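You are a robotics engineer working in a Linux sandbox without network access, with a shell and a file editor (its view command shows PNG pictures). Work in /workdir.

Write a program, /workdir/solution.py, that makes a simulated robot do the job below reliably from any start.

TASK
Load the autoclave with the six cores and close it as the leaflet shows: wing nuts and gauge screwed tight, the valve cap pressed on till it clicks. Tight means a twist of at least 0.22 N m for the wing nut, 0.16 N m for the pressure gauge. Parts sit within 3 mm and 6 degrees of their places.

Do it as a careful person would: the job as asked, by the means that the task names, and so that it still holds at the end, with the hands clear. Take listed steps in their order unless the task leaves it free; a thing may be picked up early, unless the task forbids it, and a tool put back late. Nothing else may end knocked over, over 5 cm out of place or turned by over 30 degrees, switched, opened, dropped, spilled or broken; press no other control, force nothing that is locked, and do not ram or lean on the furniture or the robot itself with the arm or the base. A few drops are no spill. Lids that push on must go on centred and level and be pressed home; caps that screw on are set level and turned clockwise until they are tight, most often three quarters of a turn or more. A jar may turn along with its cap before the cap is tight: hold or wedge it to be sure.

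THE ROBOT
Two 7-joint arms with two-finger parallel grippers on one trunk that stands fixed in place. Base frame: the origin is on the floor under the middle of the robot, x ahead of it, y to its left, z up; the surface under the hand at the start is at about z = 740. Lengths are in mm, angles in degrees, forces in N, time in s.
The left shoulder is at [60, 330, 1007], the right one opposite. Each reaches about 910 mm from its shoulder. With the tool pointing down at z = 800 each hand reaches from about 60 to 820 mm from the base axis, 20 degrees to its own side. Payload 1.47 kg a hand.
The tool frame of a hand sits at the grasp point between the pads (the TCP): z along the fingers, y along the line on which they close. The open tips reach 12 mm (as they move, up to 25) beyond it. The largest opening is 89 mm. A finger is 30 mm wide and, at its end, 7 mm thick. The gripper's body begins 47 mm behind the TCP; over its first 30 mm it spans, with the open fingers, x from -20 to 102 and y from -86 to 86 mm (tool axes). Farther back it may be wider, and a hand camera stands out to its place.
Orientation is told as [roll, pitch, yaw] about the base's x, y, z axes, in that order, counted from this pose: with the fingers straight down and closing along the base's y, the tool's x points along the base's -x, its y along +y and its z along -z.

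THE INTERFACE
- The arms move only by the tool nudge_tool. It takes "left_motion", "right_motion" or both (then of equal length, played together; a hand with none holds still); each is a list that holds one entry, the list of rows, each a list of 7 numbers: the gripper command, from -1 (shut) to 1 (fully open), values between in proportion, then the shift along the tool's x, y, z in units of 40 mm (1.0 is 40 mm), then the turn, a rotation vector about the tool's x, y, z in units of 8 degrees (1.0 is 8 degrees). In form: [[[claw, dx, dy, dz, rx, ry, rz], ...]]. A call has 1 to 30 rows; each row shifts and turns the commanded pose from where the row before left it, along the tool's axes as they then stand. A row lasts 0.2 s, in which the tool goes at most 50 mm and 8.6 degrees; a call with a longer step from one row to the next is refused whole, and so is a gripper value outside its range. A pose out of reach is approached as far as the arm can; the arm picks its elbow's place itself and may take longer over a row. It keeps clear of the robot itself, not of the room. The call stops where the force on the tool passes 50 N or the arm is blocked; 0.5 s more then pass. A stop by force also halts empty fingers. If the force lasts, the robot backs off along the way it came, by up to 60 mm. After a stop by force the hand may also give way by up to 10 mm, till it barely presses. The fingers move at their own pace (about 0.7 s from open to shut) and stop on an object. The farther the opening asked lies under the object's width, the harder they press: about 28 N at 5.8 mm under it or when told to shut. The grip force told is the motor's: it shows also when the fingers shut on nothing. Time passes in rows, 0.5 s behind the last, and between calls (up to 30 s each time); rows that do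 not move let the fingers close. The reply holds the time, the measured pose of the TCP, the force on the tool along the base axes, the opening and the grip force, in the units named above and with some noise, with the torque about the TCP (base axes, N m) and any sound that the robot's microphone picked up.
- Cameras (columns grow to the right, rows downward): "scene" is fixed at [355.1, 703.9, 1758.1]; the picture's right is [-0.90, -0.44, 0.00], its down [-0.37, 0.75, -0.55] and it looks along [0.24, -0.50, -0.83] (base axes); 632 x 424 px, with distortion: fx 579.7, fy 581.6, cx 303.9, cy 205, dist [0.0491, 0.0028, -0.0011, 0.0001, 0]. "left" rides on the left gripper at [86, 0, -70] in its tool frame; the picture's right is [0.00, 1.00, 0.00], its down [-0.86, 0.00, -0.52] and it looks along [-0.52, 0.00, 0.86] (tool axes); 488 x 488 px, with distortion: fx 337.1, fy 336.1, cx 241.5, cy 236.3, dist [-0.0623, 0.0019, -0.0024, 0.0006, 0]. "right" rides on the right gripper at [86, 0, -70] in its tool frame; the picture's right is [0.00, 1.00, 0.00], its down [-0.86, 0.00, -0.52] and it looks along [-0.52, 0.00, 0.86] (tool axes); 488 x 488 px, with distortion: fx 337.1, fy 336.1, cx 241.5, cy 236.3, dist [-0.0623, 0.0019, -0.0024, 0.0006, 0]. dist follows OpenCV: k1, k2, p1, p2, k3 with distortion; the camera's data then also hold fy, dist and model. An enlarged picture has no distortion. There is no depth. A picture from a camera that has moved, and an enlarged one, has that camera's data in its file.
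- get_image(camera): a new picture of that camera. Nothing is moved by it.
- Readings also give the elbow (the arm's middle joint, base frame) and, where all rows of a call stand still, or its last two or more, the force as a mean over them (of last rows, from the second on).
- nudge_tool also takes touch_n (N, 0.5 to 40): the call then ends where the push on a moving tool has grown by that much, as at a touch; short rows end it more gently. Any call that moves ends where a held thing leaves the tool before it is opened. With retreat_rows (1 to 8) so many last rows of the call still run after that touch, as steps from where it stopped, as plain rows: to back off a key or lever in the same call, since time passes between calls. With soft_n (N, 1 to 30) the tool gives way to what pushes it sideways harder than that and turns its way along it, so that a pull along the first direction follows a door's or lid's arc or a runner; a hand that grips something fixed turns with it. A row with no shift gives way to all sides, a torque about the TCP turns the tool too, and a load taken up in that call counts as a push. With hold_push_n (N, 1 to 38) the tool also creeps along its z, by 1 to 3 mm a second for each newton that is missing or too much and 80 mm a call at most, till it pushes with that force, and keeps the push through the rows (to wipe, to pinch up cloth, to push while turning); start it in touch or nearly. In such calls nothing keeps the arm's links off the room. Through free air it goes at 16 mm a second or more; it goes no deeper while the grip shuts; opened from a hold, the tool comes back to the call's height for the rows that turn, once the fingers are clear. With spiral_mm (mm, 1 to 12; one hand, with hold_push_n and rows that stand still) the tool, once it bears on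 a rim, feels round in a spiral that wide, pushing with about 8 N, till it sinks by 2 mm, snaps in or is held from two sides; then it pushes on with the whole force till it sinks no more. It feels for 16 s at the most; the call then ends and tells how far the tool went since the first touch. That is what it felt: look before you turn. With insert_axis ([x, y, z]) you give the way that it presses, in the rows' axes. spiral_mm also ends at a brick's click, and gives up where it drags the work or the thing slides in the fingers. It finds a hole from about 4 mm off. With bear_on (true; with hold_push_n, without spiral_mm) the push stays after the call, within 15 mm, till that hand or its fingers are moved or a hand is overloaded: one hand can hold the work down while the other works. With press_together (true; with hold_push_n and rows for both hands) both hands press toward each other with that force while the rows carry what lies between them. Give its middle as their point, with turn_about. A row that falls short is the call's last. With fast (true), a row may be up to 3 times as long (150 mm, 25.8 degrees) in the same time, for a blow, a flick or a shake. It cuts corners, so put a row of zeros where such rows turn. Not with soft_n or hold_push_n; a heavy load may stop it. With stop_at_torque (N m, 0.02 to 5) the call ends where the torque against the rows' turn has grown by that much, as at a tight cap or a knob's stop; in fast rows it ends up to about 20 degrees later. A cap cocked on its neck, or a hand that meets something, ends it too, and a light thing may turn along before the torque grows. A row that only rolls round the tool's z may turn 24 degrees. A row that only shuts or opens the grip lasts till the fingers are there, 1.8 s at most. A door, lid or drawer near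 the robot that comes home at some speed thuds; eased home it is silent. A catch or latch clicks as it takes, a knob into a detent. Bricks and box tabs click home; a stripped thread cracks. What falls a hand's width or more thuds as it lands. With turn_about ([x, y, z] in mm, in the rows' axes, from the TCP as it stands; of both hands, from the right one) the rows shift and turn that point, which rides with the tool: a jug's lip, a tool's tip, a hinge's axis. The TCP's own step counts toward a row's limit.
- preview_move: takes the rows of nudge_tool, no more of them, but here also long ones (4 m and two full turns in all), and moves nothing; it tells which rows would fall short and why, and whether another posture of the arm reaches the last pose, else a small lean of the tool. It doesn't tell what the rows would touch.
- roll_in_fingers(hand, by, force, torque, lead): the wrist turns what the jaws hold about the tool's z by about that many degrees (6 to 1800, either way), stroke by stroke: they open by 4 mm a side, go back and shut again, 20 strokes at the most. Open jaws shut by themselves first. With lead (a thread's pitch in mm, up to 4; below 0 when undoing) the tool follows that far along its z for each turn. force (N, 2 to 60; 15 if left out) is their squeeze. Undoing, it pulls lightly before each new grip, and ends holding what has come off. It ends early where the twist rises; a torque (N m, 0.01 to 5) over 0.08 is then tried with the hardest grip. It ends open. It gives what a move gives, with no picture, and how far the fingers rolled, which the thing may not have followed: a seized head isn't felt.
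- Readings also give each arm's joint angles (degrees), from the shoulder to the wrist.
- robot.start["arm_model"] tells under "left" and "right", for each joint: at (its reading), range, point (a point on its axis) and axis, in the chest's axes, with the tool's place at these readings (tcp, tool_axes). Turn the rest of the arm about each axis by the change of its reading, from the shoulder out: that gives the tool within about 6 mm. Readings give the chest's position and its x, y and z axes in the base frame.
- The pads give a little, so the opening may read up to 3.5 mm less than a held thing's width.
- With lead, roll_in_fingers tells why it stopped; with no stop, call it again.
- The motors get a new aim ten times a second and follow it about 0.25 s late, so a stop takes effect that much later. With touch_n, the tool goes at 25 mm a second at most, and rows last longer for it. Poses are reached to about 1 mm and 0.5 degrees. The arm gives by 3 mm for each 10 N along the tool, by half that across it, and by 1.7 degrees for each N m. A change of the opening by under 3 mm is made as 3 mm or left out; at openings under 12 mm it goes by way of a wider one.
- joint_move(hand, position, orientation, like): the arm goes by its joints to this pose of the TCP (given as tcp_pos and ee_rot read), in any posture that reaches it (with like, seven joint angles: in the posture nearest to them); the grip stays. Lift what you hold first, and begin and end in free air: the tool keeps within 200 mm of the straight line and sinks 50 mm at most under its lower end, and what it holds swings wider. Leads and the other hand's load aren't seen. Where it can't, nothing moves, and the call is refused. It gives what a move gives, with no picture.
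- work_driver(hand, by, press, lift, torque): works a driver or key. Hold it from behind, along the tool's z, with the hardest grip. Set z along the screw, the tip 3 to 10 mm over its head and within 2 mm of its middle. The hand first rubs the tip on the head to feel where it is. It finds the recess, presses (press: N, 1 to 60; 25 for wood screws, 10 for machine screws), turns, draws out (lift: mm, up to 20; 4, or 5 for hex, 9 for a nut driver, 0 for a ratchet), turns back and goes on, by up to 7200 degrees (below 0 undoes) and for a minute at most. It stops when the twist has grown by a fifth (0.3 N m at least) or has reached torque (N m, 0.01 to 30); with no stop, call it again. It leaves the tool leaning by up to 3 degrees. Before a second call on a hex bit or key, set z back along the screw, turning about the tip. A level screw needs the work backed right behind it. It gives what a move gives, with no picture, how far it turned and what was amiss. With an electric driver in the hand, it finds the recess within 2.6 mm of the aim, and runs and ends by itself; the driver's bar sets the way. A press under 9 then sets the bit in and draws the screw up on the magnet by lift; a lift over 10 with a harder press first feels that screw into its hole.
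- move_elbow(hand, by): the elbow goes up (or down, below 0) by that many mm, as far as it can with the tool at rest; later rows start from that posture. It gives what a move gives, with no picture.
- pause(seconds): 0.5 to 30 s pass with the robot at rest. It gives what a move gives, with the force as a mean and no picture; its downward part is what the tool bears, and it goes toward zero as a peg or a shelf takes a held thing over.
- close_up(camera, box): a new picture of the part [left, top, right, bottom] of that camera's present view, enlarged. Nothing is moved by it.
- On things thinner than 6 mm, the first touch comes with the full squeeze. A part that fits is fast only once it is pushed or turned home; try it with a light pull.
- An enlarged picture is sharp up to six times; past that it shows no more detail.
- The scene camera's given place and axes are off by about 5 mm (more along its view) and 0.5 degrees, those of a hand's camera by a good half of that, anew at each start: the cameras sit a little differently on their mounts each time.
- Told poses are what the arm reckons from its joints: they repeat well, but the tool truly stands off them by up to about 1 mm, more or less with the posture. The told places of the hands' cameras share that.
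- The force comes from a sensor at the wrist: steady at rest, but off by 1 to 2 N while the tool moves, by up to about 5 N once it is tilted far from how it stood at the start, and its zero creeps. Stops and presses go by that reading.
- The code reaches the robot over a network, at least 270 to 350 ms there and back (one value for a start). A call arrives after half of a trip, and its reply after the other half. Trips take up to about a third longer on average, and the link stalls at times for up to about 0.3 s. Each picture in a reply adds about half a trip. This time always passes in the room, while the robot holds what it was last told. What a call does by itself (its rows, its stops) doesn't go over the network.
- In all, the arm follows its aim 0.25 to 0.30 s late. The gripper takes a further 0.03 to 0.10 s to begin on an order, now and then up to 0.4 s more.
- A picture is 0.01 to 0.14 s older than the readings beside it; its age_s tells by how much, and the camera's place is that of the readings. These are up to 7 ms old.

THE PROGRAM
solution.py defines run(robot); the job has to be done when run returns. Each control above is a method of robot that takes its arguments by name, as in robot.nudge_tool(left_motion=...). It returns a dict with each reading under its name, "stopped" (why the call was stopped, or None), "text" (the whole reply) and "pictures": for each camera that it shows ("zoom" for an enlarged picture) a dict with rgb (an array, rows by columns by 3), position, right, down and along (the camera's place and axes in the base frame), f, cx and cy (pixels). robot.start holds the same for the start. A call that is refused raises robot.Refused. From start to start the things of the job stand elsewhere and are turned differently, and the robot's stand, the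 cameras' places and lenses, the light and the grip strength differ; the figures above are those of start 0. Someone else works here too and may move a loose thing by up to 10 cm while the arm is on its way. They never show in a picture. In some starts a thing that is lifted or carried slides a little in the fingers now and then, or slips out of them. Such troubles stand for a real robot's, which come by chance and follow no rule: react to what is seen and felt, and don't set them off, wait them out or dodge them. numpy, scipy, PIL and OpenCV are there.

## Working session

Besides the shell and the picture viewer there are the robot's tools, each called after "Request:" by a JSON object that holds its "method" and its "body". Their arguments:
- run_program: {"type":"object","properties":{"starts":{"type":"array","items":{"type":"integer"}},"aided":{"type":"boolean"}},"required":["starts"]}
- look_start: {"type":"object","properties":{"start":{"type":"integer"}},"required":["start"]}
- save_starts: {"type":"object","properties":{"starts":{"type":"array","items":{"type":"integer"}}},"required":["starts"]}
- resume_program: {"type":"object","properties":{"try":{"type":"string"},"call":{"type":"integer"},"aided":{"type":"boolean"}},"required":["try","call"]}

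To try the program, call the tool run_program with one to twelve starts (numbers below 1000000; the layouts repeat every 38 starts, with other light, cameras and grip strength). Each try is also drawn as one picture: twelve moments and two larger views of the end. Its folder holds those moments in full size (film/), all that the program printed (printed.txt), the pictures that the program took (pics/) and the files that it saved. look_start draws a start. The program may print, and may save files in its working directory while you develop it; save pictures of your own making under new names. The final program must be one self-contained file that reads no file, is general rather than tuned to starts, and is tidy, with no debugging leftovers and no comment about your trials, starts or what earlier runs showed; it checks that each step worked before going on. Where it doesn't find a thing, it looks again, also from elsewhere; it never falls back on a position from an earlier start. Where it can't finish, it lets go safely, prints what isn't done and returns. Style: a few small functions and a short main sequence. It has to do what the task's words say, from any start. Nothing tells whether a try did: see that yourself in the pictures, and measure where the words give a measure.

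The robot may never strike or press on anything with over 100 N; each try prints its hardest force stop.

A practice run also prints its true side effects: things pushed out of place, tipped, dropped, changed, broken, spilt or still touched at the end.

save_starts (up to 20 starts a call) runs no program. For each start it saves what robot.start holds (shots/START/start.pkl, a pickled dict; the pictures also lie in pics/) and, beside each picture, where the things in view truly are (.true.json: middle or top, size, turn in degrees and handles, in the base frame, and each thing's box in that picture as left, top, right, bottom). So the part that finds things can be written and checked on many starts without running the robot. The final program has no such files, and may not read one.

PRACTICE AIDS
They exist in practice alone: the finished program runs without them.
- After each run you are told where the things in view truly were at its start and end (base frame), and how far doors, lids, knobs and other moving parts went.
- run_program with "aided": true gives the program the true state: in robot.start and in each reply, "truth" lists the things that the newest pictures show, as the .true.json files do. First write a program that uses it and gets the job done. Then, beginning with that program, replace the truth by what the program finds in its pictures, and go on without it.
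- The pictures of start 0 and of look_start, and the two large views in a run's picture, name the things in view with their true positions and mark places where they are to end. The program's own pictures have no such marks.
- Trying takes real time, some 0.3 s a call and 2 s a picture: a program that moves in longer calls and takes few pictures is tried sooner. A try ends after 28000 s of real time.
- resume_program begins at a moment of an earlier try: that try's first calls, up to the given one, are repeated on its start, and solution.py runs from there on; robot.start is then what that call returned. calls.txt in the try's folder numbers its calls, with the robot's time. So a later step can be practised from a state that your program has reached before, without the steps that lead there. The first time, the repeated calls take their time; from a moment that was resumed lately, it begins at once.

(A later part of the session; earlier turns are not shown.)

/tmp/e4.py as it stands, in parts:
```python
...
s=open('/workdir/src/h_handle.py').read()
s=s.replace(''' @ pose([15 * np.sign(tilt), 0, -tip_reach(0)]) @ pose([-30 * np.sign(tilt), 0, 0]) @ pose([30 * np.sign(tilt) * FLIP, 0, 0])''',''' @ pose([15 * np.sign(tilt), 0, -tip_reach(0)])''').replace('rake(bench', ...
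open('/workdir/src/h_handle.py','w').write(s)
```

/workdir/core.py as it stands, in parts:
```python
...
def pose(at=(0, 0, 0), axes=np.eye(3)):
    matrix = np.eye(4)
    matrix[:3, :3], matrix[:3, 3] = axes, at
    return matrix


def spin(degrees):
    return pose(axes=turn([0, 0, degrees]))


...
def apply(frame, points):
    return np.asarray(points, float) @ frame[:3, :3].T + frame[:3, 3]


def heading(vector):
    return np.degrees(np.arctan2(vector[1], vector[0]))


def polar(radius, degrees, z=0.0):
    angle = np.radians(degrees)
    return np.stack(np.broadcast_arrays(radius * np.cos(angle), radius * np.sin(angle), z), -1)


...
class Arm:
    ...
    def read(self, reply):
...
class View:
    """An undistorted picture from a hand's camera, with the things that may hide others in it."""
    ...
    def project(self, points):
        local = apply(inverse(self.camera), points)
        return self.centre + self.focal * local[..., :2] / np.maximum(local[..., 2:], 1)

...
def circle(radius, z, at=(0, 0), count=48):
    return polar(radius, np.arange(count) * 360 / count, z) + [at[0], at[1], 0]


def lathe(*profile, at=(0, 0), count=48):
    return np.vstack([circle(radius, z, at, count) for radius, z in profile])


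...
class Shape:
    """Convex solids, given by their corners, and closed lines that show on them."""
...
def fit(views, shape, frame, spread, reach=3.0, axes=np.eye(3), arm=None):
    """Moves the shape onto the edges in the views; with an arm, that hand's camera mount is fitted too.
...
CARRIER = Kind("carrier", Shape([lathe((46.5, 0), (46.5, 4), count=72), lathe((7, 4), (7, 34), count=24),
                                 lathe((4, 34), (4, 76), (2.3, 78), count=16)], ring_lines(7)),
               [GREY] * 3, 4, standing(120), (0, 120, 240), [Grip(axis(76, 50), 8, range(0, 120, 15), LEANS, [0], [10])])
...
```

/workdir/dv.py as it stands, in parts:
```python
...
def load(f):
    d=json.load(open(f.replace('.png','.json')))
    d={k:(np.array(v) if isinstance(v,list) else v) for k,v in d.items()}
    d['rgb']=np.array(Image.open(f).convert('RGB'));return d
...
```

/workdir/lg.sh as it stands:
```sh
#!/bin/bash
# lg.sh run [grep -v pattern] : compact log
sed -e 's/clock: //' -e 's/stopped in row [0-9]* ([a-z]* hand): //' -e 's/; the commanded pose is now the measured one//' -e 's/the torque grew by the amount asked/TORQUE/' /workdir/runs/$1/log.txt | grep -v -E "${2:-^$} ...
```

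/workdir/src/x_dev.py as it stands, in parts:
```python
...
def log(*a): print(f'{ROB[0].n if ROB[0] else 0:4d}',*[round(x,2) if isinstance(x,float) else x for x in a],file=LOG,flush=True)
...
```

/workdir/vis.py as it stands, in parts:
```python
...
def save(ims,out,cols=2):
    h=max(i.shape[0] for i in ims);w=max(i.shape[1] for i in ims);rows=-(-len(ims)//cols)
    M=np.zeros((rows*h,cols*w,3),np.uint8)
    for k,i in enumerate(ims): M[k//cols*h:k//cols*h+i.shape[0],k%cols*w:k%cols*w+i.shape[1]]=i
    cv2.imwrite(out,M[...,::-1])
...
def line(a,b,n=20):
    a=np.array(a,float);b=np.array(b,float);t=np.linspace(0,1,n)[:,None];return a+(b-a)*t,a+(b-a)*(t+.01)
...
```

Request:
{"method": "run_program", "body": {"starts": [0,8], "aided": true}}

```text
start 0: the program ran to its end; ended at 534 s after 410 calls; force stops 0; side effects: none; picture: runs/034_start0/film.png
truly, at the start (base frame, mm): lower carrier middle [702.0, 234.0, 779.0], turned 91.0 degrees; core shelf middle [563.0, 230.0, 754.0], turned -80.0 degrees; concrete core middle [428.0, 194.0, 752.0], turned -5.0 degrees; concrete core middle [394.0, 127.0, 752.0], turned 60.0 degrees; concrete core middle [764.0, 63.0, 752.0], turned -125.0 degrees; concrete core middle [496.0, 324.0, 752.0], turned 135.0 degrees; concrete core middle [356.0, 270.0, 752.0], turned 90.0 degrees; concrete core middle [487.0, 398.0, 752.0], turned -171.0 degrees; red seal middle [672.0, 415.0, 744.0], turned -92.0 degrees; autoclave lid middle [734.0, -139.0, 760.0], turned 88.0 degrees; thick washer middle [435.0, -113.0, 757.0], turned -98.0 degrees; thick washer middle [428.0, -163.0, 757.0], turned -98.0 degrees; thick washer middle [421.0, -212.0, 757.0], turned -98.0 degrees; thick washer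 middle [413.0, -262.0, 757.0], turned -98.0 degrees; wing nut middle [382.0, 57.0, 748.0], turned 174.0 degrees; wing nut middle [426.0, -48.0, 748.0], turned 67.0 degrees
truly, at the end (base frame, mm): lower carrier middle [707.0, 235.0, 779.0], turned 92.0 degrees; core shelf middle [563.0, 230.0, 754.0], turned -80.0 degrees; concrete core middle [428.0, 194.0, 752.0], turned -5.0 degrees; concrete core middle [394.0, 127.0, 752.0], turned 60.0 degrees; concrete core middle [764.0, 63.0, 752.0], turned -125.0 degrees; concrete core middle [677.0, 235.0, 758.0], turned 118.0 degrees; concrete core middle [356.0, 270.0, 752.0], turned 90.0 degrees; concrete core middle [487.0, 398.0, 752.0], turned -171.0 degrees; red seal middle [672.0, 415.0, 744.0], turned -92.0 degrees; autoclave lid middle [734.0, -139.0, 760.0], turned 88.0 degrees; thick washer middle [435.0, -113.0, 757.0], turned -98.0 degrees; thick washer middle [428.0, -163.0, 757.0], turned -98.0 degrees; thick washer middle [421.0, -212.0, 757.0], turned -98.0 degrees; thick washer middle [413.0, -262.0, 757.0], turned -98.0 degrees; wing nut middle [382.0, 57.0, 748.0], turned 174.0 degrees; wing nut middle [426.0, -48.0, 748.0], turned 67.0 degrees

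start 8: the program ran to its end; ended at 567 s after 412 calls; force stops 0; side effects: none; picture: runs/034_start8/film.png
truly, at the start (base frame, mm): lower carrier middle [585.0, 128.0, 779.0], turned 3.0 degrees; core shelf middle [386.0, 127.0, 754.0], turned 115.0 degrees; concrete core middle [347.0, 234.0, 752.0], turned 177.0 degrees; concrete core middle [472.0, 251.0, 752.0], turned -65.0 degrees; concrete core middle [401.0, 302.0, 752.0], turned -17.0 degrees; concrete core middle [413.0, 386.0, 752.0], turned -114.0 degrees; concrete core middle [687.0, 124.0, 752.0], turned 30.0 degrees; concrete core middle [335.0, 314.0, 752.0], turned -166.0 degrees; red seal middle [649.0, 373.0, 744.0], turned -89.0 degrees; autoclave lid middle [525.0, -246.0, 760.0], turned -175.0 degrees; thick washer middle [337.0, -191.0, 757.0], turned -94.0 degrees; thick washer middle [333.0, -241.0, 757.0], turned -94.0 degrees; thick washer middle [329.0, -291.0, 757.0], turned -94.0 degrees; thick washer middle [326.0, -341.0, 757.0], turned -94.0 degrees; wing nut middle [392.0, -27.0, 748.0], turned -8.0 degrees; wing nut middle [685.0, -232.0, 748.0], turned 52.0 degrees
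truly, at the end (base frame, mm): lower carrier middle [590.0, 125.0, 779.0], turned 5.0 degrees; core shelf middle [386.0, 127.0, 754.0], turned 115.0 degrees; concrete core middle [347.0, 234.0, 752.0], turned 177.0 degrees; concrete core middle [567.0, 110.0, 756.0], turned -46.0 degrees; concrete core middle [401.0, 302.0, 752.0], turned -17.0 degrees; concrete core middle [413.0, 386.0, 752.0], turned -114.0 degrees; concrete core middle [687.0, 124.0, 752.0], turned 30.0 degrees; concrete core middle [335.0, 314.0, 752.0], turned -166.0 degrees; red seal middle [649.0, 373.0, 744.0], turned -89.0 degrees; autoclave lid middle [525.0, -246.0, 760.0], turned -175.0 degrees; thick washer middle [337.0, -191.0, 757.0], turned -94.0 degrees; thick washer middle [333.0, -241.0, 757.0], turned -94.0 degrees; thick washer middle [329.0, -291.0, 757.0], turned -94.0 degrees; thick washer middle [326.0, -341.0, 757.0], turned -94.0 degrees; wing nut middle [392.0, -27.0, 748.0], turned -8.0 degrees; wing nut middle [685.0, -232.0, 748.0], turned 52.0 degrees
```

```bash
cd /workdir && for r in 034_start0 034_start8; do ./lg.sh $r zzz 220 | grep -E 'calib |DROP|hand w' | sed -e 's/\.0\([],]\)/\1/g' | cut -c1-200; done
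```

```text
  84 calib [700.7 233.5 740.7 sl0.1@-160 hx60.2] 0.69 ([702, 234, 779], 0, 91, [740, 818]) [684.2 235.8 857.4 sl160.9@-9 hx-8.7]
  87 calib [701.4 235.8 737.3 sl0.3@63 hx60.4] 0.65 ([702, 234, 779], 0, 91, [740, 818]) [693.9 191.2 856.4 sl165.0@81 hx-98.5]
  90 calib [700.2 234.1 739.5 sl0.2@94 hx59.4] 0.58 ([702, 234, 779], 0, 91, [740, 818]) [709.0 204.6 857.7 sl170.3@79 hx-47.3]
  93 calib [699.9 232.1 738.7 sl0.2@21 hx60.4] 0.5 ([702, 234, 779], 0, 91, [740, 818]) [717.1 259.6 857.8 sl170.5@-98 hx29.9]
  96 calib [701.2 230.6 736.9 sl0.3@51 hx60.7] 0.72 ([702, 234, 779], 0, 91, [740, 818]) [706.9 275.8 856.8 sl165.0@-99 hx81.4]
  99 calib [700.1 233.3 739.8 sl0.1@140 hx60.3] 0.57 ([702, 234, 779], 0, 91, [740, 818]) [717.5 231.3 853.9 sl179.9@172 hx-8.4]
 102 calib [700.7 233.6 740.2 sl0.4@89 hx60] 0.67 ([702, 234, 779], 0, 91, [740, 818]) [700.0 234.9 856.2 sl170.1@-79 hx-78.3]
 105 calib [701.1 232.9 739.9 sl0.3@8 hx61] 0.67 ([702, 234, 779], 0, 91, [740, 818]) [700.1 232.1 856.0 sl169.9@62 hx61.4]
 124 hand w 27.9 [-0.2 -0.8 43.2 sl179.9@180 hx-1.2] -> [-0.4 1.5 42.7 sl178.1@58 hx-1.2] 0.69 mid [671.71 231.49 776.83] ([673, 233, 777], 0, 136, [765, 789])
 130 DROP 5 0 was [-0.03 -0.27 -5.44] seen [ 0.77  1.68 -1.61] 2.1 0.85 truth ([674, 233, 756], 0, 137, [744, 768]) ([702, 234, 779], 91.0)
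 139 hand w 0.0 [-0.2 -0.1 46.3 sl179.6@124 hx-0.1] -> [1.9 1.8 43.7 sl172.5@-170 hx-0.2] 0.15 mid [673.09 232.5  775.88] ([674, 232, 756], 0, 123, [744, 768])
 148 DROP 5 1.5 was [ 0.03  2.29 -5.27] seen [ 0.87  3.42 -1.65] 2.0 0.81 truth ([674, 232, 756], 0, 123, [744, 768]) ([702, 233, 779], 91.0)
 157 hand w 0.0 [-1.0 1.7 46.3 sl179.6@-90 hx-0.2] -> [0.8 2.9 46.7 sl175.8@165 hx-0.1] 0.36 mid [672.32 230.82 772.86] ([676, 224, 756], 0, 121, [744, 768])
 163 DROP 5 -1.5 was [-0.08 -1.33 -5.47] seen [-1.95  4.3  -0.17] 6.0 0.25 truth ([676, 224, 756], 0, 121, [744, 768]) ([703, 228, 779], 95.0)
 172 hand w 0.0 [-0.9 -0.2 47.8 sl179.9@-135 hx-0.4] -> [2.5 2.6 47.1 sl171.3@169 hx-0.3] 0.36 mid [673.02 231.28 772.16] ([676, 225, 756], 0, 121, [744, 768])
 179 DROP 5 2 was [-0.14  2.17 -4.93] seen [-2.14  4.24 -3.14] 7.6 0.18 truth ([676, 225, 756], 0, 121, [744, 768]) ([703, 228, 779], 95.0)
 187 hand w 0.0 [-0.4 -1.0 45.1 sl179.9@45 hx-0.1] -> [0.1 2.3 42.1 sl178.7@167 hx-0.1] 0.31 mid [672.78 231.53 777.29] ([676, 227, 756], 0, 121, [744, 768])
 196 DROP 5 -2 was [-0.55 -1.07 -5.68] seen [-2.13  5.06 -1.71] 7.5 0.22 truth ([675, 224, 756], 0, 121, [744, 768]) ([703, 228, 779], 95.0)
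 204 hand w 0.0 [-0.3 0.9 46.3 sl179.9@0 hx-0.1] -> [0.9 1.9 48.1 sl173.3@168 hx-0] 0.33 mid [671.84 231.51 771.68] ([675, 226, 756], 0, 121, [744, 768])
 212 DROP 5 2.5 was [ 0.32  2.61 -4.87] seen [-1.58  1.83 -3.05] 3.9 0.24 truth ([675, 226, 756], 0, 121, [744, 768]) ([704, 228, 779], 95.0)
 220 hand w 0.0 [-0.4 0.6 44.8 sl179.8@90 hx-0.6] -> [2.1 1.7 46.0 sl173.0@166 hx-0.5] 0.34 mid [673.01 231.63 772.83] ([675, 226, 756], 0, 121, [744, 768])
 226 DROP 5 -2.5 was [ 0.22 -3.   -5.3 ] seen [-1.99  4.74 -0.03] 5.7 0.23 truth ([675, 226, 756], 0, 121, [744, 768]) ([704, 228, 779], 95.0)
 235 hand w 27.9 [-1.0 -0.4 44.2 sl179.8@27 hx-0.7] -> [0.9 4.0 42.3 sl174.4@-57 hx-0.6] 0.6 mid [674.32 231.15 777.42] ([676, 232, 778], 9, 123, [763, 793])
 241 DROP 5 3 was [ 0.16  3.44 -5.67] seen [ 1.17  4.3  -1.56] 7.1 0.19 truth ([675, 229, 758], 11, 123, [743, 773]) ([703, 229, 779], 94.0)
 250 hand w 0.0 [-1.9 -0.2 49.5 sl179.2@7 hx-0.2] -> [-1.1 -2.1 52.3 sl177.6@8 hx-0.2] 0.21 mid [671.72 236.21 766.29] ([675, 231, 758], 10, 114, [743, 773])
 256 DROP 5 -3 was [-0.41 -2.94 -4.81] seen [ 2.11  1.51 -2.68] 9.1 0.72 truth ([675, 231, 758], 10, 114, [743, 773]) ([703, 231, 779], 92.0)
 265 hand w 0.0 [-0.5 -1.0 45.5 sl179.8@27 hx-0.3] -> [-1.8 -4.0 44.8 sl179.7@155 hx-0.3] 0.19 mid [670.71 237.28 774.81] ([674, 231, 756], 0, 104, [744, 768])
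 271 DROP 10 1.5 was [  0.09   1.47 -10.02] seen [ 1.48  3.64 -1.65] 2.2 0.84 truth ([674, 231, 756], 0, 104, [744, 768]) ([702, 232, 779], 92.0)
 280 hand w 0.0 [-1.0 -0.3 46.5 sl179.7@-18 hx-0.3] -> [2.3 -2.6 44.2 sl172.3@176 hx-0.3] 0.36 mid [672.52 235.76 775.49] ([676, 237, 756], 0, 106, [744, 768])
 286 DROP 10 -1.5 was [ -0.33  -1.19 -10.39] seen [ 2.72 -2.26 -1.7 ] 2.3 0.82 truth ([676, 237, 756], 0, 106, [744, 768]) ([703, 236, 779], 89.0)
 294 hand w 0.0 [-0.4 -1.1 46.0 sl179.6@-14 hx-0.3] -> [-2.3 0.7 47.7 sl176.1@13 hx-0.3] 0.25 mid [670.76 233.58 771.77] ([678, 242, 756], 0, 105, [744, 768])
 300 DROP 10 2 was [  0.04   2.44 -10.4 ] seen [-0.35 -1.36 -3.05] 3.0 0.22 truth ([678, 242, 756], 0, 105, [744, 768]) ([706, 239, 779], 87.0)
 309 hand w 0.0 [-0.6 -0.2 44.8 sl179.7@-72 hx-0.3] -> [0.5 0.5 44.3 sl173.6@-171 hx-0.3] 0.31 mid [671.68 233.88 774.9 ] ([678, 241, 756], 0, 105, [744, 768])
 318 DROP 10 -2 was [  0.64  -1.4  -10.29] seen [-0.77  1.11 -1.63] 5.4 0.16 truth ([678, 241, 756], 0, 105, [744, 768]) ([706, 239, 779], 88.0)
 327 hand w 0.0 [-0.3 -1.1 46.2 sl179.9@-45 hx-0.3] -> [-0.4 1.4 45.5 sl175.7@-175 hx-0.3] 0.29 mid [670.76 232.07 774.24] ([678, 239, 756], 0, 106, [744, 768])
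 335 DROP 10 2.5 was [ -0.37   2.64 -10.38] seen [-1.34  1.05 -3.1 ] 6.2 0.17 truth ([678, 239, 756], 0, 106, [744, 768]) ([706, 238, 779], 89.0)
 344 hand w 0.0 [-0.9 0.6 44.7 sl179.6@-63 hx-0.6] -> [3.8 -0.2 45.2 sl173.5@-178 hx-0.6] 0.32 mid [674.92 234.84 774.35] ([679, 236, 756], 0, 107, [744, 768])
 350 DROP 10 -2.5 was [  0.07  -2.48 -10.01] seen [ 5.56  1.15 -0.22] 6.5 0.67 truth ([679, 236, 756], 0, 107, [744, 768]) ([707, 236, 779], 90.0)
 359 hand w 27.5 [0.8 0.3 43.4 sl179.8@0 hx-0.5] -> [-0.1 1.3 43.1 sl177.6@65 hx-0.5] 0.7 mid [671.67 232.15 775.64] ([673, 234, 776], 0, 107, [764, 788])
 365 DROP 10 3 was [-0.15  2.73 -9.46] seen [ 2.14  4.11 -3.14] 10.8 0.61 truth ([676, 233, 759], 14, 105, [742, 775]) ([707, 236, 779], 90.0)
 374 hand w 0.0 [-2.2 0.3 48.7 sl179.9@0 hx-0] -> [0.2 0.0 48.8 sl173.2@-163 hx-0.1] 0.26 mid [671.19 233.98 769.95] ([679, 232, 759], 13, 124, [742, 775])
 380 DROP 10 -3 was [-0.01 -3.17 -9.74] seen [ 4.63 -2.28 -0.2 ] 11.5 0.33 truth ([679, 232, 759], 13, 124, [742, 775]) ([707, 235, 779], 91.0)
 389 hand w 27.9 [0.8 0.6 43.9 sl179.9@-45 hx-0.3] -> [2.1 4.9 40.3 sl172.6@-85 hx-0.2] 0.68 mid [673.89 230.91 778.82] ([675, 232, 779], 10, 124, [764, 794])
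 395 DROP 5 4 was [-0.24  3.79 -5.73] seen [ 4.14 -1.69 -1.56] 10.9 0.38 truth ([677, 233, 759], 13, 125, [744, 773]) ([707, 235, 779], 91.0)
 404 hand w 27.5 [-0.3 -0.2 44.2 sl179.9@-45 hx-0.3] -> [-1.6 3.1 41.5 sl172.7@-17 hx-0.2] 0.64 mid [672.19 231.36 778.27] ([674, 233, 778], 8, 124, [764, 792])
 410 DROP 10 0 was [  0.35  -0.23 -10.36] seen [ 3.49 -2.24 -2.99] 9.2 0.67 truth ([677, 235, 758], 11, 118, [743, 773]) ([707, 235, 779], 92.0)
  84 calib [584.5 126.7 740.4 sl0.3@159 hx92.5] 0.66 ([585, 128, 779], 0, 3, [740, 818]) [590.6 124.7 855.2 sl174.1@-21 hx-21.4]
  87 calib [585.4 128.5 738.0 sl0.3@67 hx92.3] 0.67 ([585, 128, 779], 0, 3, [740, 818]) [569.3 87.5 856.5 sl164.8@69 hx-111.1]
  90 calib [584.1 127.1 739.9 sl0.5@99 hx91.4] 0.65 ([585, 128, 779], 0, 3, [740, 818]) [587.0 97.1 858.1 sl170.4@66 hx-59.8]
  93 calib [583.3 125.2 738.1 sl0.2@73 hx92.7] 0.52 ([585, 128, 779], 0, 3, [740, 818]) [606.4 148.2 857.4 sl170.4@-109 hx17.4]
  96 calib [584.5 124.4 737.1 sl0.4@85 hx92.9] 0.67 ([585, 128, 779], 0, 3, [740, 818]) [600.4 166.6 857.2 sl165.2@-111 hx68.6]
  99 calib [584.3 126.6 739.8 sl0.3@139 hx92.3] 0.61 ([585, 128, 779], 0, 3, [740, 818]) [600.8 120.9 853.8 sl180.0@0 hx-21]
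 102 calib [584.5 127.1 740.4 sl0.4@92 hx92.3] 0.67 ([585, 128, 779], 0, 3, [740, 818]) [584.5 127.8 856.1 sl170.0@-90 hx-91.1]
 105 calib [585.4 126.2 740.3 sl0.2@15 hx92.6] 0.69 ([585, 128, 779], 0, 3, [740, 818]) [584.0 126.4 856.2 sl170.2@50 hx49]
 120 hand w 27.5 [0.2 -0.0 43.9 sl179.9@-90 hx-11] -> [-0.8 1.2 44.2 sl177.1@88 hx-11] 0.66 mid [560.78 110.13 775.06] ([561, 112, 775], 0, -24, [763, 787])
 126 DROP 5 0 was [-0.28  0.24 -5.34] seen [-0.16  2.01 -1.64] 1.8 0.83 truth ([561, 112, 756], 0, -26, [744, 768]) ([585, 128, 779], 3.0)
 134 hand w 0.0 [1.0 -1.2 46.3 sl179.8@63 hx31.6] -> [1.9 -0.2 43.5 sl175.0@-168 hx31.7] 0.21 mid [561.39 113.22 775.66] ([561, 113, 756], 0, -23, [744, 768])
 140 DROP 5 1.5 was [ 0.06  1.34 -4.97] seen [ 0.22  1.15 -0.83] 1.9 0.74 truth ([561, 113, 756], 0, -23, [744, 768]) ([585, 128, 779], 3.0)
 148 hand w 27.5 [-0.1 -0.3 44.2 sl179.9@45 hx31.6] -> [-1.3 1.0 44.9 sl177.3@91 hx31.6] 0.67 mid [560.13 109.86 774.64] ([560, 112, 775], 0, -24, [763, 787])
 157 DROP 5 -1.5 was [ 0.53 -2.36 -5.02] seen [ 1.46  3.07 -1.86] 1.4 0.8 truth ([563, 111, 756], 0, -26, [744, 768]) ([585, 128, 779], 3.0)
 165 hand w 0.0 [0.3 -0.8 46.2 sl179.4@99 hx31.2] -> [0.9 2.8 43.4 sl174.0@-167 hx31.3] 0.42 mid [561.63 109.85 776.62] ([563, 112, 756], 0, -24, [744, 768])
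 173 DROP 5 2 was [ 0.32  2.12 -5.45] seen [ 1.98  2.47 -1.63] 1.7 0.81 truth ([563, 112, 756], 0, -24, [744, 768]) ([586, 127, 779], 4.0)
 182 hand w 0.0 [-0.3 -1.4 46.1 sl179.9@90 hx31.3] -> [0.3 2.1 43.7 sl174.1@-169 hx31.4] 0.45 mid [561.27 110.29 776.63] ([563, 113, 756], 0, -32, [744, 768])
 188 DROP 5 -2 was [ 0.47 -1.98 -4.86] seen [ 2.23  1.7  -1.66] 1.5 0.8 truth ([563, 113, 756], 0, -32, [744, 768]) ([586, 128, 779], 4.0)
 196 hand w 0.0 [-0.9 0.2 46.4 sl179.5@0 hx31.9] -> [0.1 0.0 48.0 sl177.0@174 hx31.9] 0.26 mid [559.61 112.02 772.08] ([566, 107, 756], 0, -27, [744, 768])
 204 DROP 5 2.5 was [ 0.29  2.88 -5.16] seen [-1.55 -1.84 -0.01] 3.4 0.1 truth ([566, 107, 756], 0, -27, [744, 768]) ([588, 125, 779], 7.0)
 213 hand w 0.0 [-0.3 -2.0 48.0 sl179.2@90 hx31.4] -> [0.4 -1.1 52.0 sl177.5@16 hx31.4] 0.22 mid [561.05 113.54 767.5 ] ([567, 108, 756], 0, -28, [744, 768])
 222 DROP 5 -2.5 was [ 0.07 -2.12 -5.18] seen [-0.94 -0.31 -3.03] 1.0 0.14 truth ([567, 108, 756], 0, -28, [744, 768]) ([588, 125, 779], 7.0)
 231 hand w 0.0 [-0.2 -0.2 44.8 sl179.9@45 hx32] -> [-2.5 -2.3 45.6 sl174.0@-2 hx32.2] 0.23 mid [558.2  113.68 774.08] ([566, 110, 756], 0, -29, [744, 768])
 237 DROP 5 3 was [ 0.03  3.02 -4.22] seen [ 3.2   5.07 -1.57] 1.7 0.8 truth ([566, 110, 756], 0, -29, [744, 768]) ([588, 126, 779], 6.0)
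 246 hand w 0.0 [0.0 -0.8 46.2 sl179.9@90 hx31.2] -> [-0.4 -2.2 48.9 sl179.7@8 hx31.2] 0.22 mid [558.58 113.45 770.47] ([566, 111, 756], 0, -23, [744, 768])
 252 DROP 5 -3 was [-0.05 -3.04 -5.14] seen [ 0.81  2.97 -0.01] 4.7 0.13 truth ([566, 111, 756], 0, -23, [744, 768]) ([589, 126, 779], 6.0)
 261 hand w 27.5 [-0.1 -0.2 44.3 sl179.7@-135 hx31.9] -> [1.3 2.7 44.2 sl177.6@-129 hx31.9] 0.71 mid [563.16 110.87 776.21] ([564, 113, 776], 4, -24, [763, 790])
 270 DROP 10 1.5 was [  0.1    1.17 -10.18] seen [ 1.24 -0.19 -3.8 ] 11.6 0.76 truth ([563, 113, 758], 12, -25, [743, 774]) ([588, 127, 779], 5.0)
 279 hand w 1.6 [-3.3 -2.2 53.1 sl179.1@63 hx31.7] -> [-3.2 -4.1 56.2 sl179.4@61 hx31.7] 0.22 mid [555.88 113.78 764.17] ([566, 112, 756], 0, -26, [744, 768])
 285 DROP 10 -1.5 was [  0.23  -1.89 -10.09] seen [4.8  3.75 0.09] 4.6 0.64 truth ([566, 112, 756], 0, -26, [744, 768]) ([588, 127, 779], 5.0)
 294 hand w 27.5 [-0.1 0.8 43.4 sl179.6@166 hx31.6] -> [0.2 1.4 44.0 sl177.2@162 hx31.6] 0.72 mid [561.5  111.42 775.72] ([562, 113, 776], 0, -24, [764, 788])
 300 DROP 10 2 was [ -0.15   1.64 -10.58] seen [ 2.84  3.85 -1.73] 1.6 0.81 truth ([564, 111, 756], 0, -18, [744, 768]) ([588, 127, 779], 5.0)
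 308 hand w 27.5 [0.4 0.0 43.3 sl179.8@0 hx31.4] -> [-0.8 1.4 45.4 sl177.6@154 hx31.4] 0.75 mid [559.9  110.04 774.51] ([560, 112, 775], 0, -19, [763, 787])
 317 DROP 10 -2 was [-0.14 -1.96 -9.6 ] seen [-0.13 -0.9  -3.86] 13.5 0.67 truth ([562, 113, 759], 14, -21, [743, 774]) ([588, 127, 779], 5.0)
 326 hand w 1.6 [-1.5 -1.8 53.3 sl179.5@101 hx31.5] -> [0.5 -3.4 55.5 sl176.3@170 hx31.5] 0.23 mid [558.26 114.97 764.97] ([564, 111, 758], 9, -32, [744, 772])
 332 DROP 10 2.5 was [ -0.22   2.56 -10.86] seen [ 2.92  2.12 -3.01] 8.5 0.67 truth ([564, 111, 758], 9, -32, [744, 772]) ([589, 127, 779], 5.0)
 341 hand w 0.0 [-3.6 1.1 53.1 sl179.4@51 hx31.7] -> [-3.7 0.7 52.0 sl178.9@147 hx31.7] 0.06 mid [557.93 109.69 767.71] ([570, 102, 756], 0, -40, [744, 768])
 349 DROP 10 -2.5 was [  0.    -2.38 -10.88] seen [ 0.09 -3.26 -0.01] 4.0 0.09 truth ([570, 102, 756], 0, -40, [744, 768]) ([590, 120, 779], 10.0)
 358 hand w 0.0 [0.0 -1.5 47.9 sl179.5@79 hx31.5] -> [0.6 -1.6 47.9 sl178.7@129 hx31.5] 0.07 mid [560.39 113.14 771.56] ([568, 105, 756], 0, -41, [744, 768])
 364 DROP 10 3 was [ -0.47   2.74 -10.32] seen [-1.33  3.27 -1.54] 4.1 0.14 truth ([568, 105, 756], 0, -41, [744, 768]) ([590, 121, 779], 9.0)
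 372 hand w 0.0 [-1.5 0.4 46.5 sl179.7@45 hx31.6] -> [-0.9 0.5 48.3 sl178.6@162 hx31.6] 0.26 mid [559.85 111.47 771.25] ([568, 108, 756], 0, -43, [744, 768])
 381 DROP 10 -3 was [ -0.8   -3.15 -10.02] seen [-0.46  2.85 -0.05] 5.7 0.15 truth ([568, 108, 756], 0, -43, [744, 768]) ([589, 125, 779], 7.0)
 390 hand w 25.9 [-0.8 -2.6 47.2 sl179.2@76 hx31.5] -> [-1.3 -1.9 46.8 sl177.3@37 hx31.5] 0.06 mid [559.05 112.56 772.95] ([569, 107, 756], 0, -45, [744, 768])
 398 DROP 5 4 was [ 0.23  3.96 -5.14] seen [-0.3  -2.02 -3.  ] 1.4 0.1 truth ([569, 107, 756], 0, -45, [744, 768]) ([591, 124, 779], 6.0)
 406 hand w 0.0 [0.3 -0.7 44.9 sl179.9@-90 hx31.4] -> [1.6 -0.3 43.3 sl172.6@175 hx31.6] 0.32 mid [561.02 113.07 776.92] ([567, 110, 756], 0, -46, [744, 768])
 412 DROP 10 0 was [  0.03  -0.41 -10.79] seen [ 0.06  0.58 -0.01] 2.5 0.13 truth ([567, 110, 756], 0, -46, [744, 768]) ([590, 125, 779], 5.0)
```

```bash
cd /workdir && ls runs/034_start8/pics | grep png | tr '\n' ' ' | cut -c1-900; python3 - <<'E'
from PIL import Image
import json
P='/workdir/runs/034_start8/pics/'
ims=[Image.open(P+n) for n in ('084_zoom.png','087_zoom.png','120_zoom.png','270_zoom.png')]
print([i.size for i in ims]);print(json.load(open(P+'087_zoom.json')))
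o=Image.new('RGB',(976,976))
for k,i in enumerate(ims): o.paste(i.resize((488,488)),(488*(k%2),488*(k//2)))
o.save('/workdir/v/a.png')
E
```

```text
000_left.png 000_right.png 000_scene.png 005_zoom.png 009_zoom.png 013_zoom.png 016_zoom.png 020_zoom.png 025_zoom.png 029_zoom.png 032_zoom.png 036_zoom.png 039_zoom.png 043_zoom.png 047_zoom.png 052_zoom.png 056_zoom.png 060_zoom.png 065_zoom.png 070_zoom.png 074_zoom.png 079_zoom.png 084_zoom.png 087_zoom.png 092_zoom.png 096_zoom.png 099_zoom.png 103_zoom.png 107_zoom.png 110_zoom.png 114_zoom.png 117_zoom.png 121_zoom.png 124_zoom.png 128_zoom.png 131_zoom.png 135_zoom.png 145_zoom.png 152_zoom.png 161_zoom.png 168_zoom.png 176_zoom.png 186_zoom.png 195_zoom.png 204_zoom.png 214_zoom.png 220_zoom.png 229_zoom.png 237_zoom.png 247_zoom.png 257_zoom.png 266_zoom.png 273_zoom.png 282_zoom.png 289_zoom.png 298_zoom.png 308_zoom.png 317_zoom.png 324_zoom.png 333_zoom.png 340_zoom.png 348_zoom.png 358_zoom.png 367_zoom.png 373_zoom.png 383_zoom.png 391_zoom.png 401_zoom.png 407_zoom.png 4Traceback (most recent call last):
  File "<stdin>", line 4, in <module>
    fp = builtins.open(filename, "rb")
FileNotFoundError: [Errno 2] No such file or directory: '/workdir/runs/034_start8/pics/120_zoom.png'
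```

View /workdir/v/a.png

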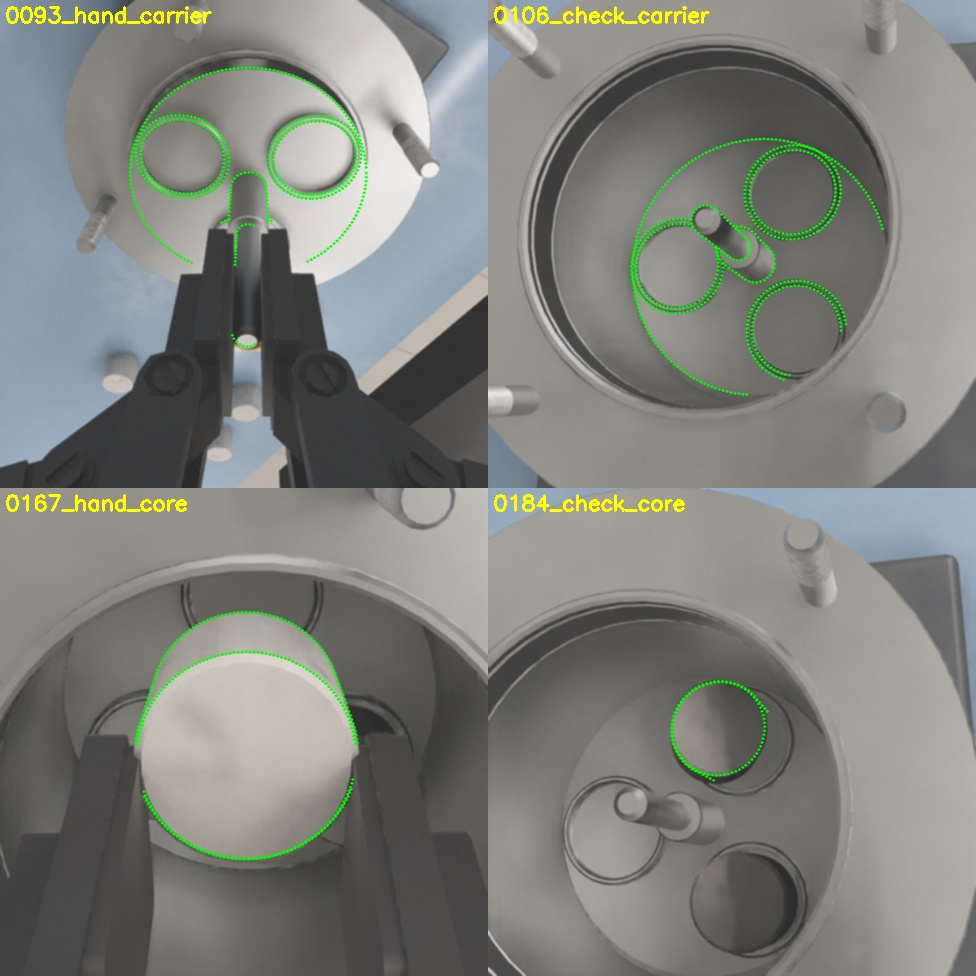

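```bash
cd /workdir && rm -f v/a.png; python3 - <<'E'
from PIL import Image
import json,glob
P='/workdir/runs/034_start8/pics/'
fs=sorted(glob.glob(P+'*_zoom.png'))
print(json.load(open(fs[25][:-3]+'json')))
for i,f in list(enumerate(fs))[22:38]:
    j=json.load(open(f[:-3]+'json'));print(i,f[-12:-9],[round(x) for x in j['position']],round(j['f']))
ims=[Image.open(fs[i]) for i in (24,25,34,35)]
o=Image.new('RGB',(976,976))
for k,i in enumerate(ims): o.paste(i.resize((488,488)),(488*(k%2),488*(k//2)))
o.save('/workdir/v/a.png')
E
```

```text
{'position': [533.0, -8.6, 901.0], 'right': [-0.9327, 0.3608, 0.0005], 'down': [0.2496, 0.6443, 0.7228], 'along': [0.2605, 0.6743, -0.6911], 'f': 939.6, 'cx': 258.3, 'cy': 313.7, 'age_s': 0.019}
22 096 [586, 125, 979] 310
23 099 [606, -5, 968] 652
24 103 [664, 95, 933] 918
25 107 [533, -9, 901] 940
26 110 [626, 11, 918] 940
27 114 [692, 183, 917] 937
28 117 [637, 260, 902] 945
29 121 [682, 89, 923] 918
30 124 [583, 54, 940] 918
31 128 [633, 180, 939] 918
32 131 [435, 225, 979] 310
33 135 [506, 147, 918] 1140
34 145 [634, 156, 877] 923
35 152 [635, 158, 918] 1011
36 161 [634, 156, 877] 935
37 168 [634, 154, 917] 997
```

View /workdir/v/a.png

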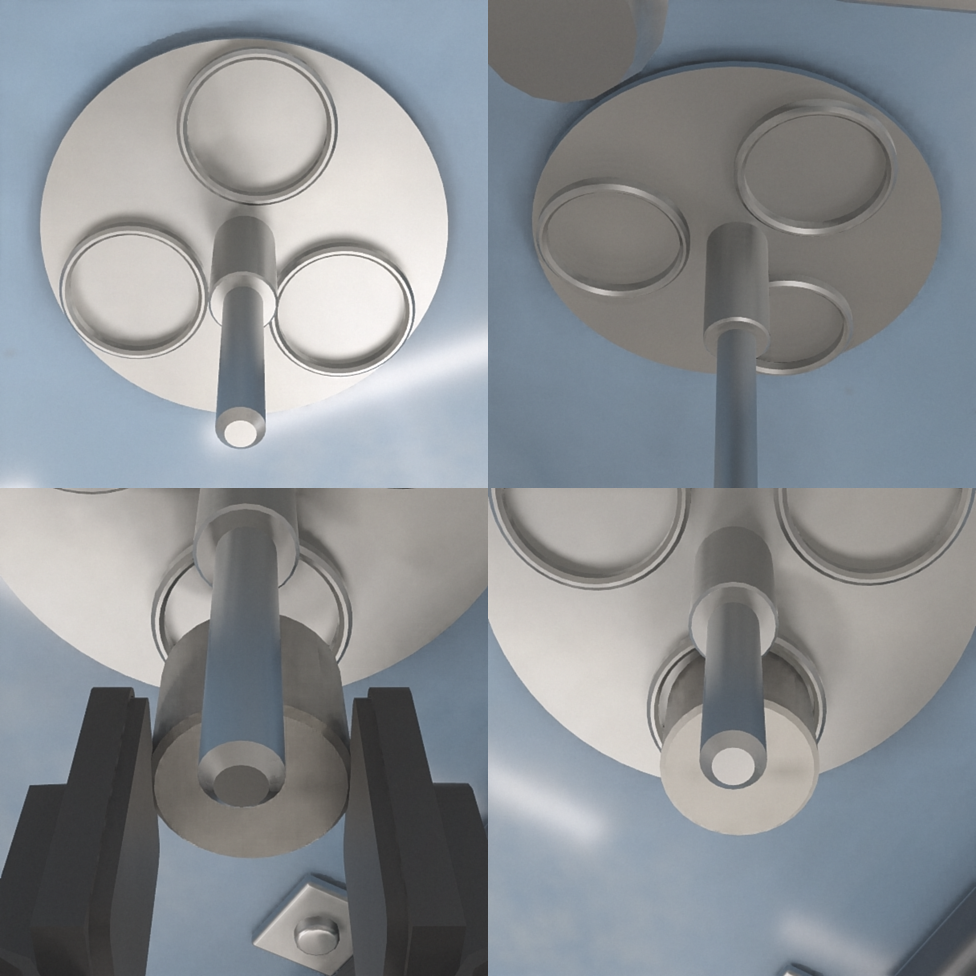

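```bash
cd /workdir && cat > rz.py <<'E'
"""edge energy over (r,z) for lathe parts"""
from core import *
import core,json,glob,re
from PIL import Image
core.log=lambda *a:None
np.set_printoptions(precision=2,suppress=True,linewidth=200)
class FA:
    def __init__(s,mount=None): s.mount=np.eye(4) if mount is None else mount;s.tint=None;s.width=89;s.pose=pose([0,0,5000])
def loadv(f,mount=None):
    j=json.load(open(f[:-3]+'json'));j['rgb']=np.array(Image.open(f).convert('RGB'));return View(j,FA(mount))
def energy(items,rs,zs,blur=0):
    E=np.zeros((len(zs),len(rs)));N=np.zeros_like(E);a=np.arange(0,360,4.)
    for v,T in items:
        g=np.log(v.rgb.mean(2)+10)
        for i,z in enumerate(zs):
            P=polar(np.array(rs)[:,None],a[None],z);u=v.project(apply(T,P));t=v.project(apply(T,polar(np.array(rs)[:,None],a[None]+.5,z)))-u
            n=t[...,::-1]*[1,-1]/np.linalg.norm(t,axis=2,keepdims=True)
            f=lambda q:cv2.remap(g,q[...,0].astype(np.float32),q[...,1].astype(np.float32),cv2.INTER_LINEAR)
            ok=((u>2)&(u<485)).all(2)
            E[i]+=(np.minimum(np.abs(f(u+.7*n)-f(u-.7*n)),.06)*ok).sum(1);N[i]+=ok.sum(1)
    return E/np.maximum(N,1)
def plot(E,rs,zs,k=5):
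    im=cv2.applyColorMap(np.uint8(255*(E-E.min())/(E.max()-E.min()))[::-1],cv2.COLORMAP_JET);im=cv2.resize(im,None,fx=k,fy=k,interpolation=cv2.INTER_CUBIC)
    for i,r in enumerate(rs):
        if abs(r-round(r))<.01: cv2.putText(im,f'{r:.0f}',(i*k,im.shape[0]-4),0,.4,(255,255,255));cv2.line(im,(i*k+k//2,im.shape[0]-22),(i*k+k//2,im.shape[0]-16),(255,255,255))
    for i,z in enumerate(zs[::-1]):
        if abs(z-round(z))<.01: cv2.putText(im,f'-{z:.0f}',(0,i*k+k//2+4),0,.4,(255,255,255))
    return im
def peaks(E,rs,zs,n=6):
    p=np.argwhere(E==cv2.dilate(E,np.ones((5,5))));p=sorted(p,key=lambda q:-E[tuple(q)])[:n]
    return [(round(float(rs[j]),2),round(float(zs[i]),2),round(float(E[i,j]*1000))) for i,j in p]
E
cat > t8.py <<'E'
from rz import *
bare=Shape(CARRIER.shape.solids);out=[]
for run,c,yaw in (('034_start8',(584.5,127),92.3),('034_start0',(701,233.5),60.3)):
    mount=np.array(eval(re.search(r'mount \w+ (.*)',open(f'runs/{run}/log.txt').read()).group(1)))
    fs=sorted(glob.glob(f'runs/{run}/pics/*_zoom.png'));fs=[f for f in fs if 880<json.load(open(f[:-3]+'json'))['f']<960 and np.hypot(*(np.array(json.load(open(f[:-3]+'json'))['position'][:2])-c))<160][:8]
    for f in fs:
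        v=loadv(f,mount);T,s=fit([v],bare,pose([*c,740])@spin(yaw),(2,2,2,.1,.1,.01),2);print(f[-12:-9],T[:3,3],round(s,2));out.append((v,T))
rs=np.arange(13,20.01,.1);zs=np.arange(1,11.01,.1)
best=[]
for R in (28,28.25,28.5,28.75,29):
  for dy in (-.5,0,.5):
    E=energy([(v,T@spin(dy)@pose(polar(R,120*k))) for v,T in out for k in range(3)],rs[::2],zs[::2]);print(R,dy,round(E.std()*1000,2),peaks(E,rs[::2],zs[::2],4));best.append((E.std(),R,dy))
_,R,dy=max(best)
E=energy([(v,T@spin(dy)@pose(polar(R,120*k))) for v,T in out for k in range(3)],rs,zs);print(peaks(E,rs,zs,8))
r2=np.arange(43,50.01,.1);z2=np.arange(-2,8.01,.1);E2=energy(out,r2,z2);print(peaks(E2,r2,z2))
cv2.imwrite('v/a.png',np.hstack([plot(E,rs,zs),plot(E2,r2,z2)]))
E
rm -f v/a.png; python3 t8.py
```

```text
103 [584.84 126.54 740.71] 0.78
107 [585.32 128.38 738.89] 0.75
110 [584.11 127.44 739.38] 0.73
114 [584.33 125.95 739.34] 0.71
117 [584.81 125.31 738.74] 0.73
121 [584.84 126.5  740.29] 0.76
124 [584.53 127.06 740.42] 0.83
128 [585.5  126.35 740.69] 0.86
101 [700.68 233.46 740.79] 0.98
105 [701.41 235.53 738.46] 0.69
108 [700.19 234.17 739.48] 0.71
112 [700.67 232.89 739.67] 0.72
115 [701.4  231.79 738.93] 0.74
119 [700.58 233.27 740.26] 0.67
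122 [700.75 233.55 740.18] 0.82
126 [701.19 233.16 740.33] 0.82
28 -0.5 8.74 [(16.2, 7.4, 47), (15.2, 6.4, 45), (17.2, 6.2, 43), (15.0, 4.2, 40)]
28 0 8.97 [(15.8, 7.6, 48), (16.4, 7.2, 47), (15.4, 6.0, 46), (17.0, 5.8, 44)]
28 0.5 8.91 [(15.8, 7.6, 48), (16.4, 7.2, 46), (15.2, 6.4, 46), (17.4, 6.4, 43)]
28.25 -0.5 8.77 [(15.4, 6.0, 46), (16.2, 7.4, 46), (17.2, 6.0, 43), (15.0, 4.2, 40)]
28.25 0 9.02 [(15.0, 6.8, 48), (15.4, 6.0, 48), (15.8, 7.8, 48), (17.2, 6.0, 45)]
28.25 0.5 8.94 [(15.4, 6.0, 47), (15.8, 7.6, 47), (17.0, 6.0, 45), (14.8, 4.6, 42)]
28.5 -0.5 8.59 [(15.2, 6.4, 46), (16.2, 7.2, 45), (16.0, 7.8, 45), (17.0, 6.0, 44)]
28.5 0 8.8 [(15.0, 6.6, 46), (16.0, 7.4, 46), (17.0, 6.0, 45), (16.6, 5.0, 44)]
28.5 0.5 8.74 [(15.4, 6.0, 46), (16.2, 7.2, 45), (17.0, 6.0, 44), (16.4, 4.8, 44)]
28.75 -0.5 8.26 [(15.6, 7.0, 44), (15.6, 6.0, 44), (16.2, 5.2, 43), (16.4, 7.4, 42)]
28.75 0 8.42 [(15.2, 6.4, 45), (16.4, 5.0, 44), (15.8, 7.6, 44), (16.2, 7.0, 43)]
28.75 0.5 8.39 [(15.6, 6.0, 45), (15.8, 7.8, 44), (16.4, 5.0, 44), (17.0, 6.0, 43)]
29 -0.5 7.85 [(15.8, 7.0, 44), (16.4, 5.2, 43), (14.6, 2.6, 37), (15.0, 3.2, 37)]
29 0 7.98 [(15.6, 6.8, 44), (16.4, 5.2, 43), (15.0, 3.0, 37), (16.4, 2.4, 36)]
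29 0.5 7.95 [(15.6, 7.0, 44), (16.4, 5.2, 43), (17.6, 3.8, 37), (15.0, 3.0, 37)]
[(15.0, 6.7, 48), (15.3, 6.0, 48), (15.8, 7.7, 48), (16.5, 7.3, 47), (17.1, 6.0, 45), (17.4, 6.7, 45), (16.9, 5.5, 45), (15.0, 4.2, 42)]
[(46.8, 3.2, 48), (47.9, 1.5, 32), (45.8, -2.0, 23), (43.6, 7.5, 18), (44.0, 7.0, 18), (43.0, 0.6, 15)]
```

View /workdir/v/a.png

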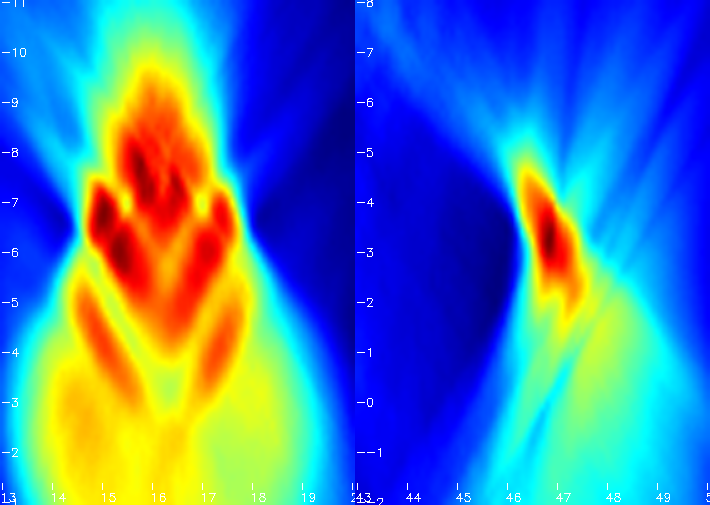

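```bash
cd /workdir && cat > t8.py <<'E'
from rz import *
import sys
R,rp,hs,hp=28.1,47,34,78
def model(R,rp):
    at=[polar(R,120*k) for k in range(3)]
    return Shape([lathe((rp,0),(rp,4),count=96),lathe((7,4),(7,hs-.5),(6.5,hs),count=32),lathe((4,hs),(4,hp-1.5),(2.5,hp),count=24)],
      [circle(r,z,a) for a in at for r,z in ((15,7.2),(15.8,8),(16.6,8),(17.4,7.2))]+[circle(2.5,hp,count=24)])
M=model(R,rp);out=[]
for run,c,yaw in (('034_start8',(584.7,126.8),92.3),('034_start0',(700.8,233.5),60.3)):
    mount=np.array(eval(re.search(r'mount \w+ (.*)',open(f'runs/{run}/log.txt').read()).group(1)))
    fs=sorted(glob.glob(f'runs/{run}/pics/*_zoom.png'));fs=[f for f in fs if 880<json.load(open(f[:-3]+'json'))['f']<960 and np.hypot(*(np.array(json.load(open(f[:-3]+'json'))['position'][:2])-c))<160][:8]
    for f in fs:
        v=loadv(f,mount);T,s=max((fit([v],M,pose([*c,740+dz])@spin(yaw),(1,1,1,.1,.1,.5),1.2) for dz in (-.7,0,.7)),key=lambda e:e[1]);print(f[-12:-9],T[:3,3],round(heading(T[:3,0]),1),round(s,2));out.append((v,T))
rs=np.arange(13,20.01,.1);zs=np.arange(1,11.01,.1)
best=[]
for R in (27.8,28,28.2,28.4):
    E=energy([(v,T@pose(polar(R,120*k))) for v,T in out for k in range(3)],rs[::2],zs[::2]);print(R,round(E.std()*1000,2));best.append((E.std(),R))
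_,R=max(best)
E=energy([(v,T@pose(polar(R,120*k))) for v,T in out for k in range(3)],rs,zs);print(peaks(E,rs,zs,8))
r2=np.arange(43,50.01,.1);z2=np.arange(-2,8.01,.1);E2=energy(out,r2,z2);print(peaks(E2,r2,z2,3))
for r,z in ((np.arange(3,9,.1),np.arange(30,38,.1)),(np.arange(1,6,.1),np.arange(73,82,.1))): print(peaks(energy(out,r,z),r,z,3))
cv2.imwrite('v/a.png',np.hstack([plot(E,rs,zs),plot(E2,r2,z2)]))
E
rm -f v/a.png; python3 t8.py
```

```text
103 [584.49 126.71 739.7 ] 92.4 0.9
107 [584.91 127.3  739.52] 92.4 0.75
110 [584.24 126.85 739.56] 92.3 0.87
114 [584.88 126.25 739.61] 92.4 0.92
117 [585.23 126.36 739.4 ] 92.4 0.86
121 [584.73 126.58 739.68] 92.4 0.9
124 [584.54 127.31 739.46] 92.4 0.87
128 [585.3  126.14 739.61] 92.4 0.92
101 [700.41 233.51 739.24] 60.5 0.93
105 [701.12 234.29 739.19] 60.5 0.75
108 [700.44 233.69 739.62] 60.5 0.84
112 [701.04 233.19 739.7 ] 60.5 0.91
115 [701.47 232.88 739.52] 60.5 0.8
119 [700.77 233.28 739.85] 60.5 0.91
122 [700.68 233.81 739.2 ] 60.5 0.85
126 [701.04 232.93 739.35] 60.5 0.89
27.8 8.79
28 9.01
28.2 9.09
28.4 8.85
[(15.9, 7.9, 51), (15.0, 7.4, 51), (16.5, 7.8, 49), (15.1, 6.7, 48), (17.3, 7.3, 47), (17.2, 6.6, 46), (17.3, 4.7, 43), (16.2, 9.1, 43)]
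[(46.8, 4.0, 53), (47.7, 2.4, 35), (46.2, -2.0, 24)]
[(7.1, 33.7, 43), (6.5, 34.1, 40), (6.7, 34.6, 39)]
[(4.0, 76.8, 53), (2.5, 78.4, 50), (4.2, 73.0, 27)]
```

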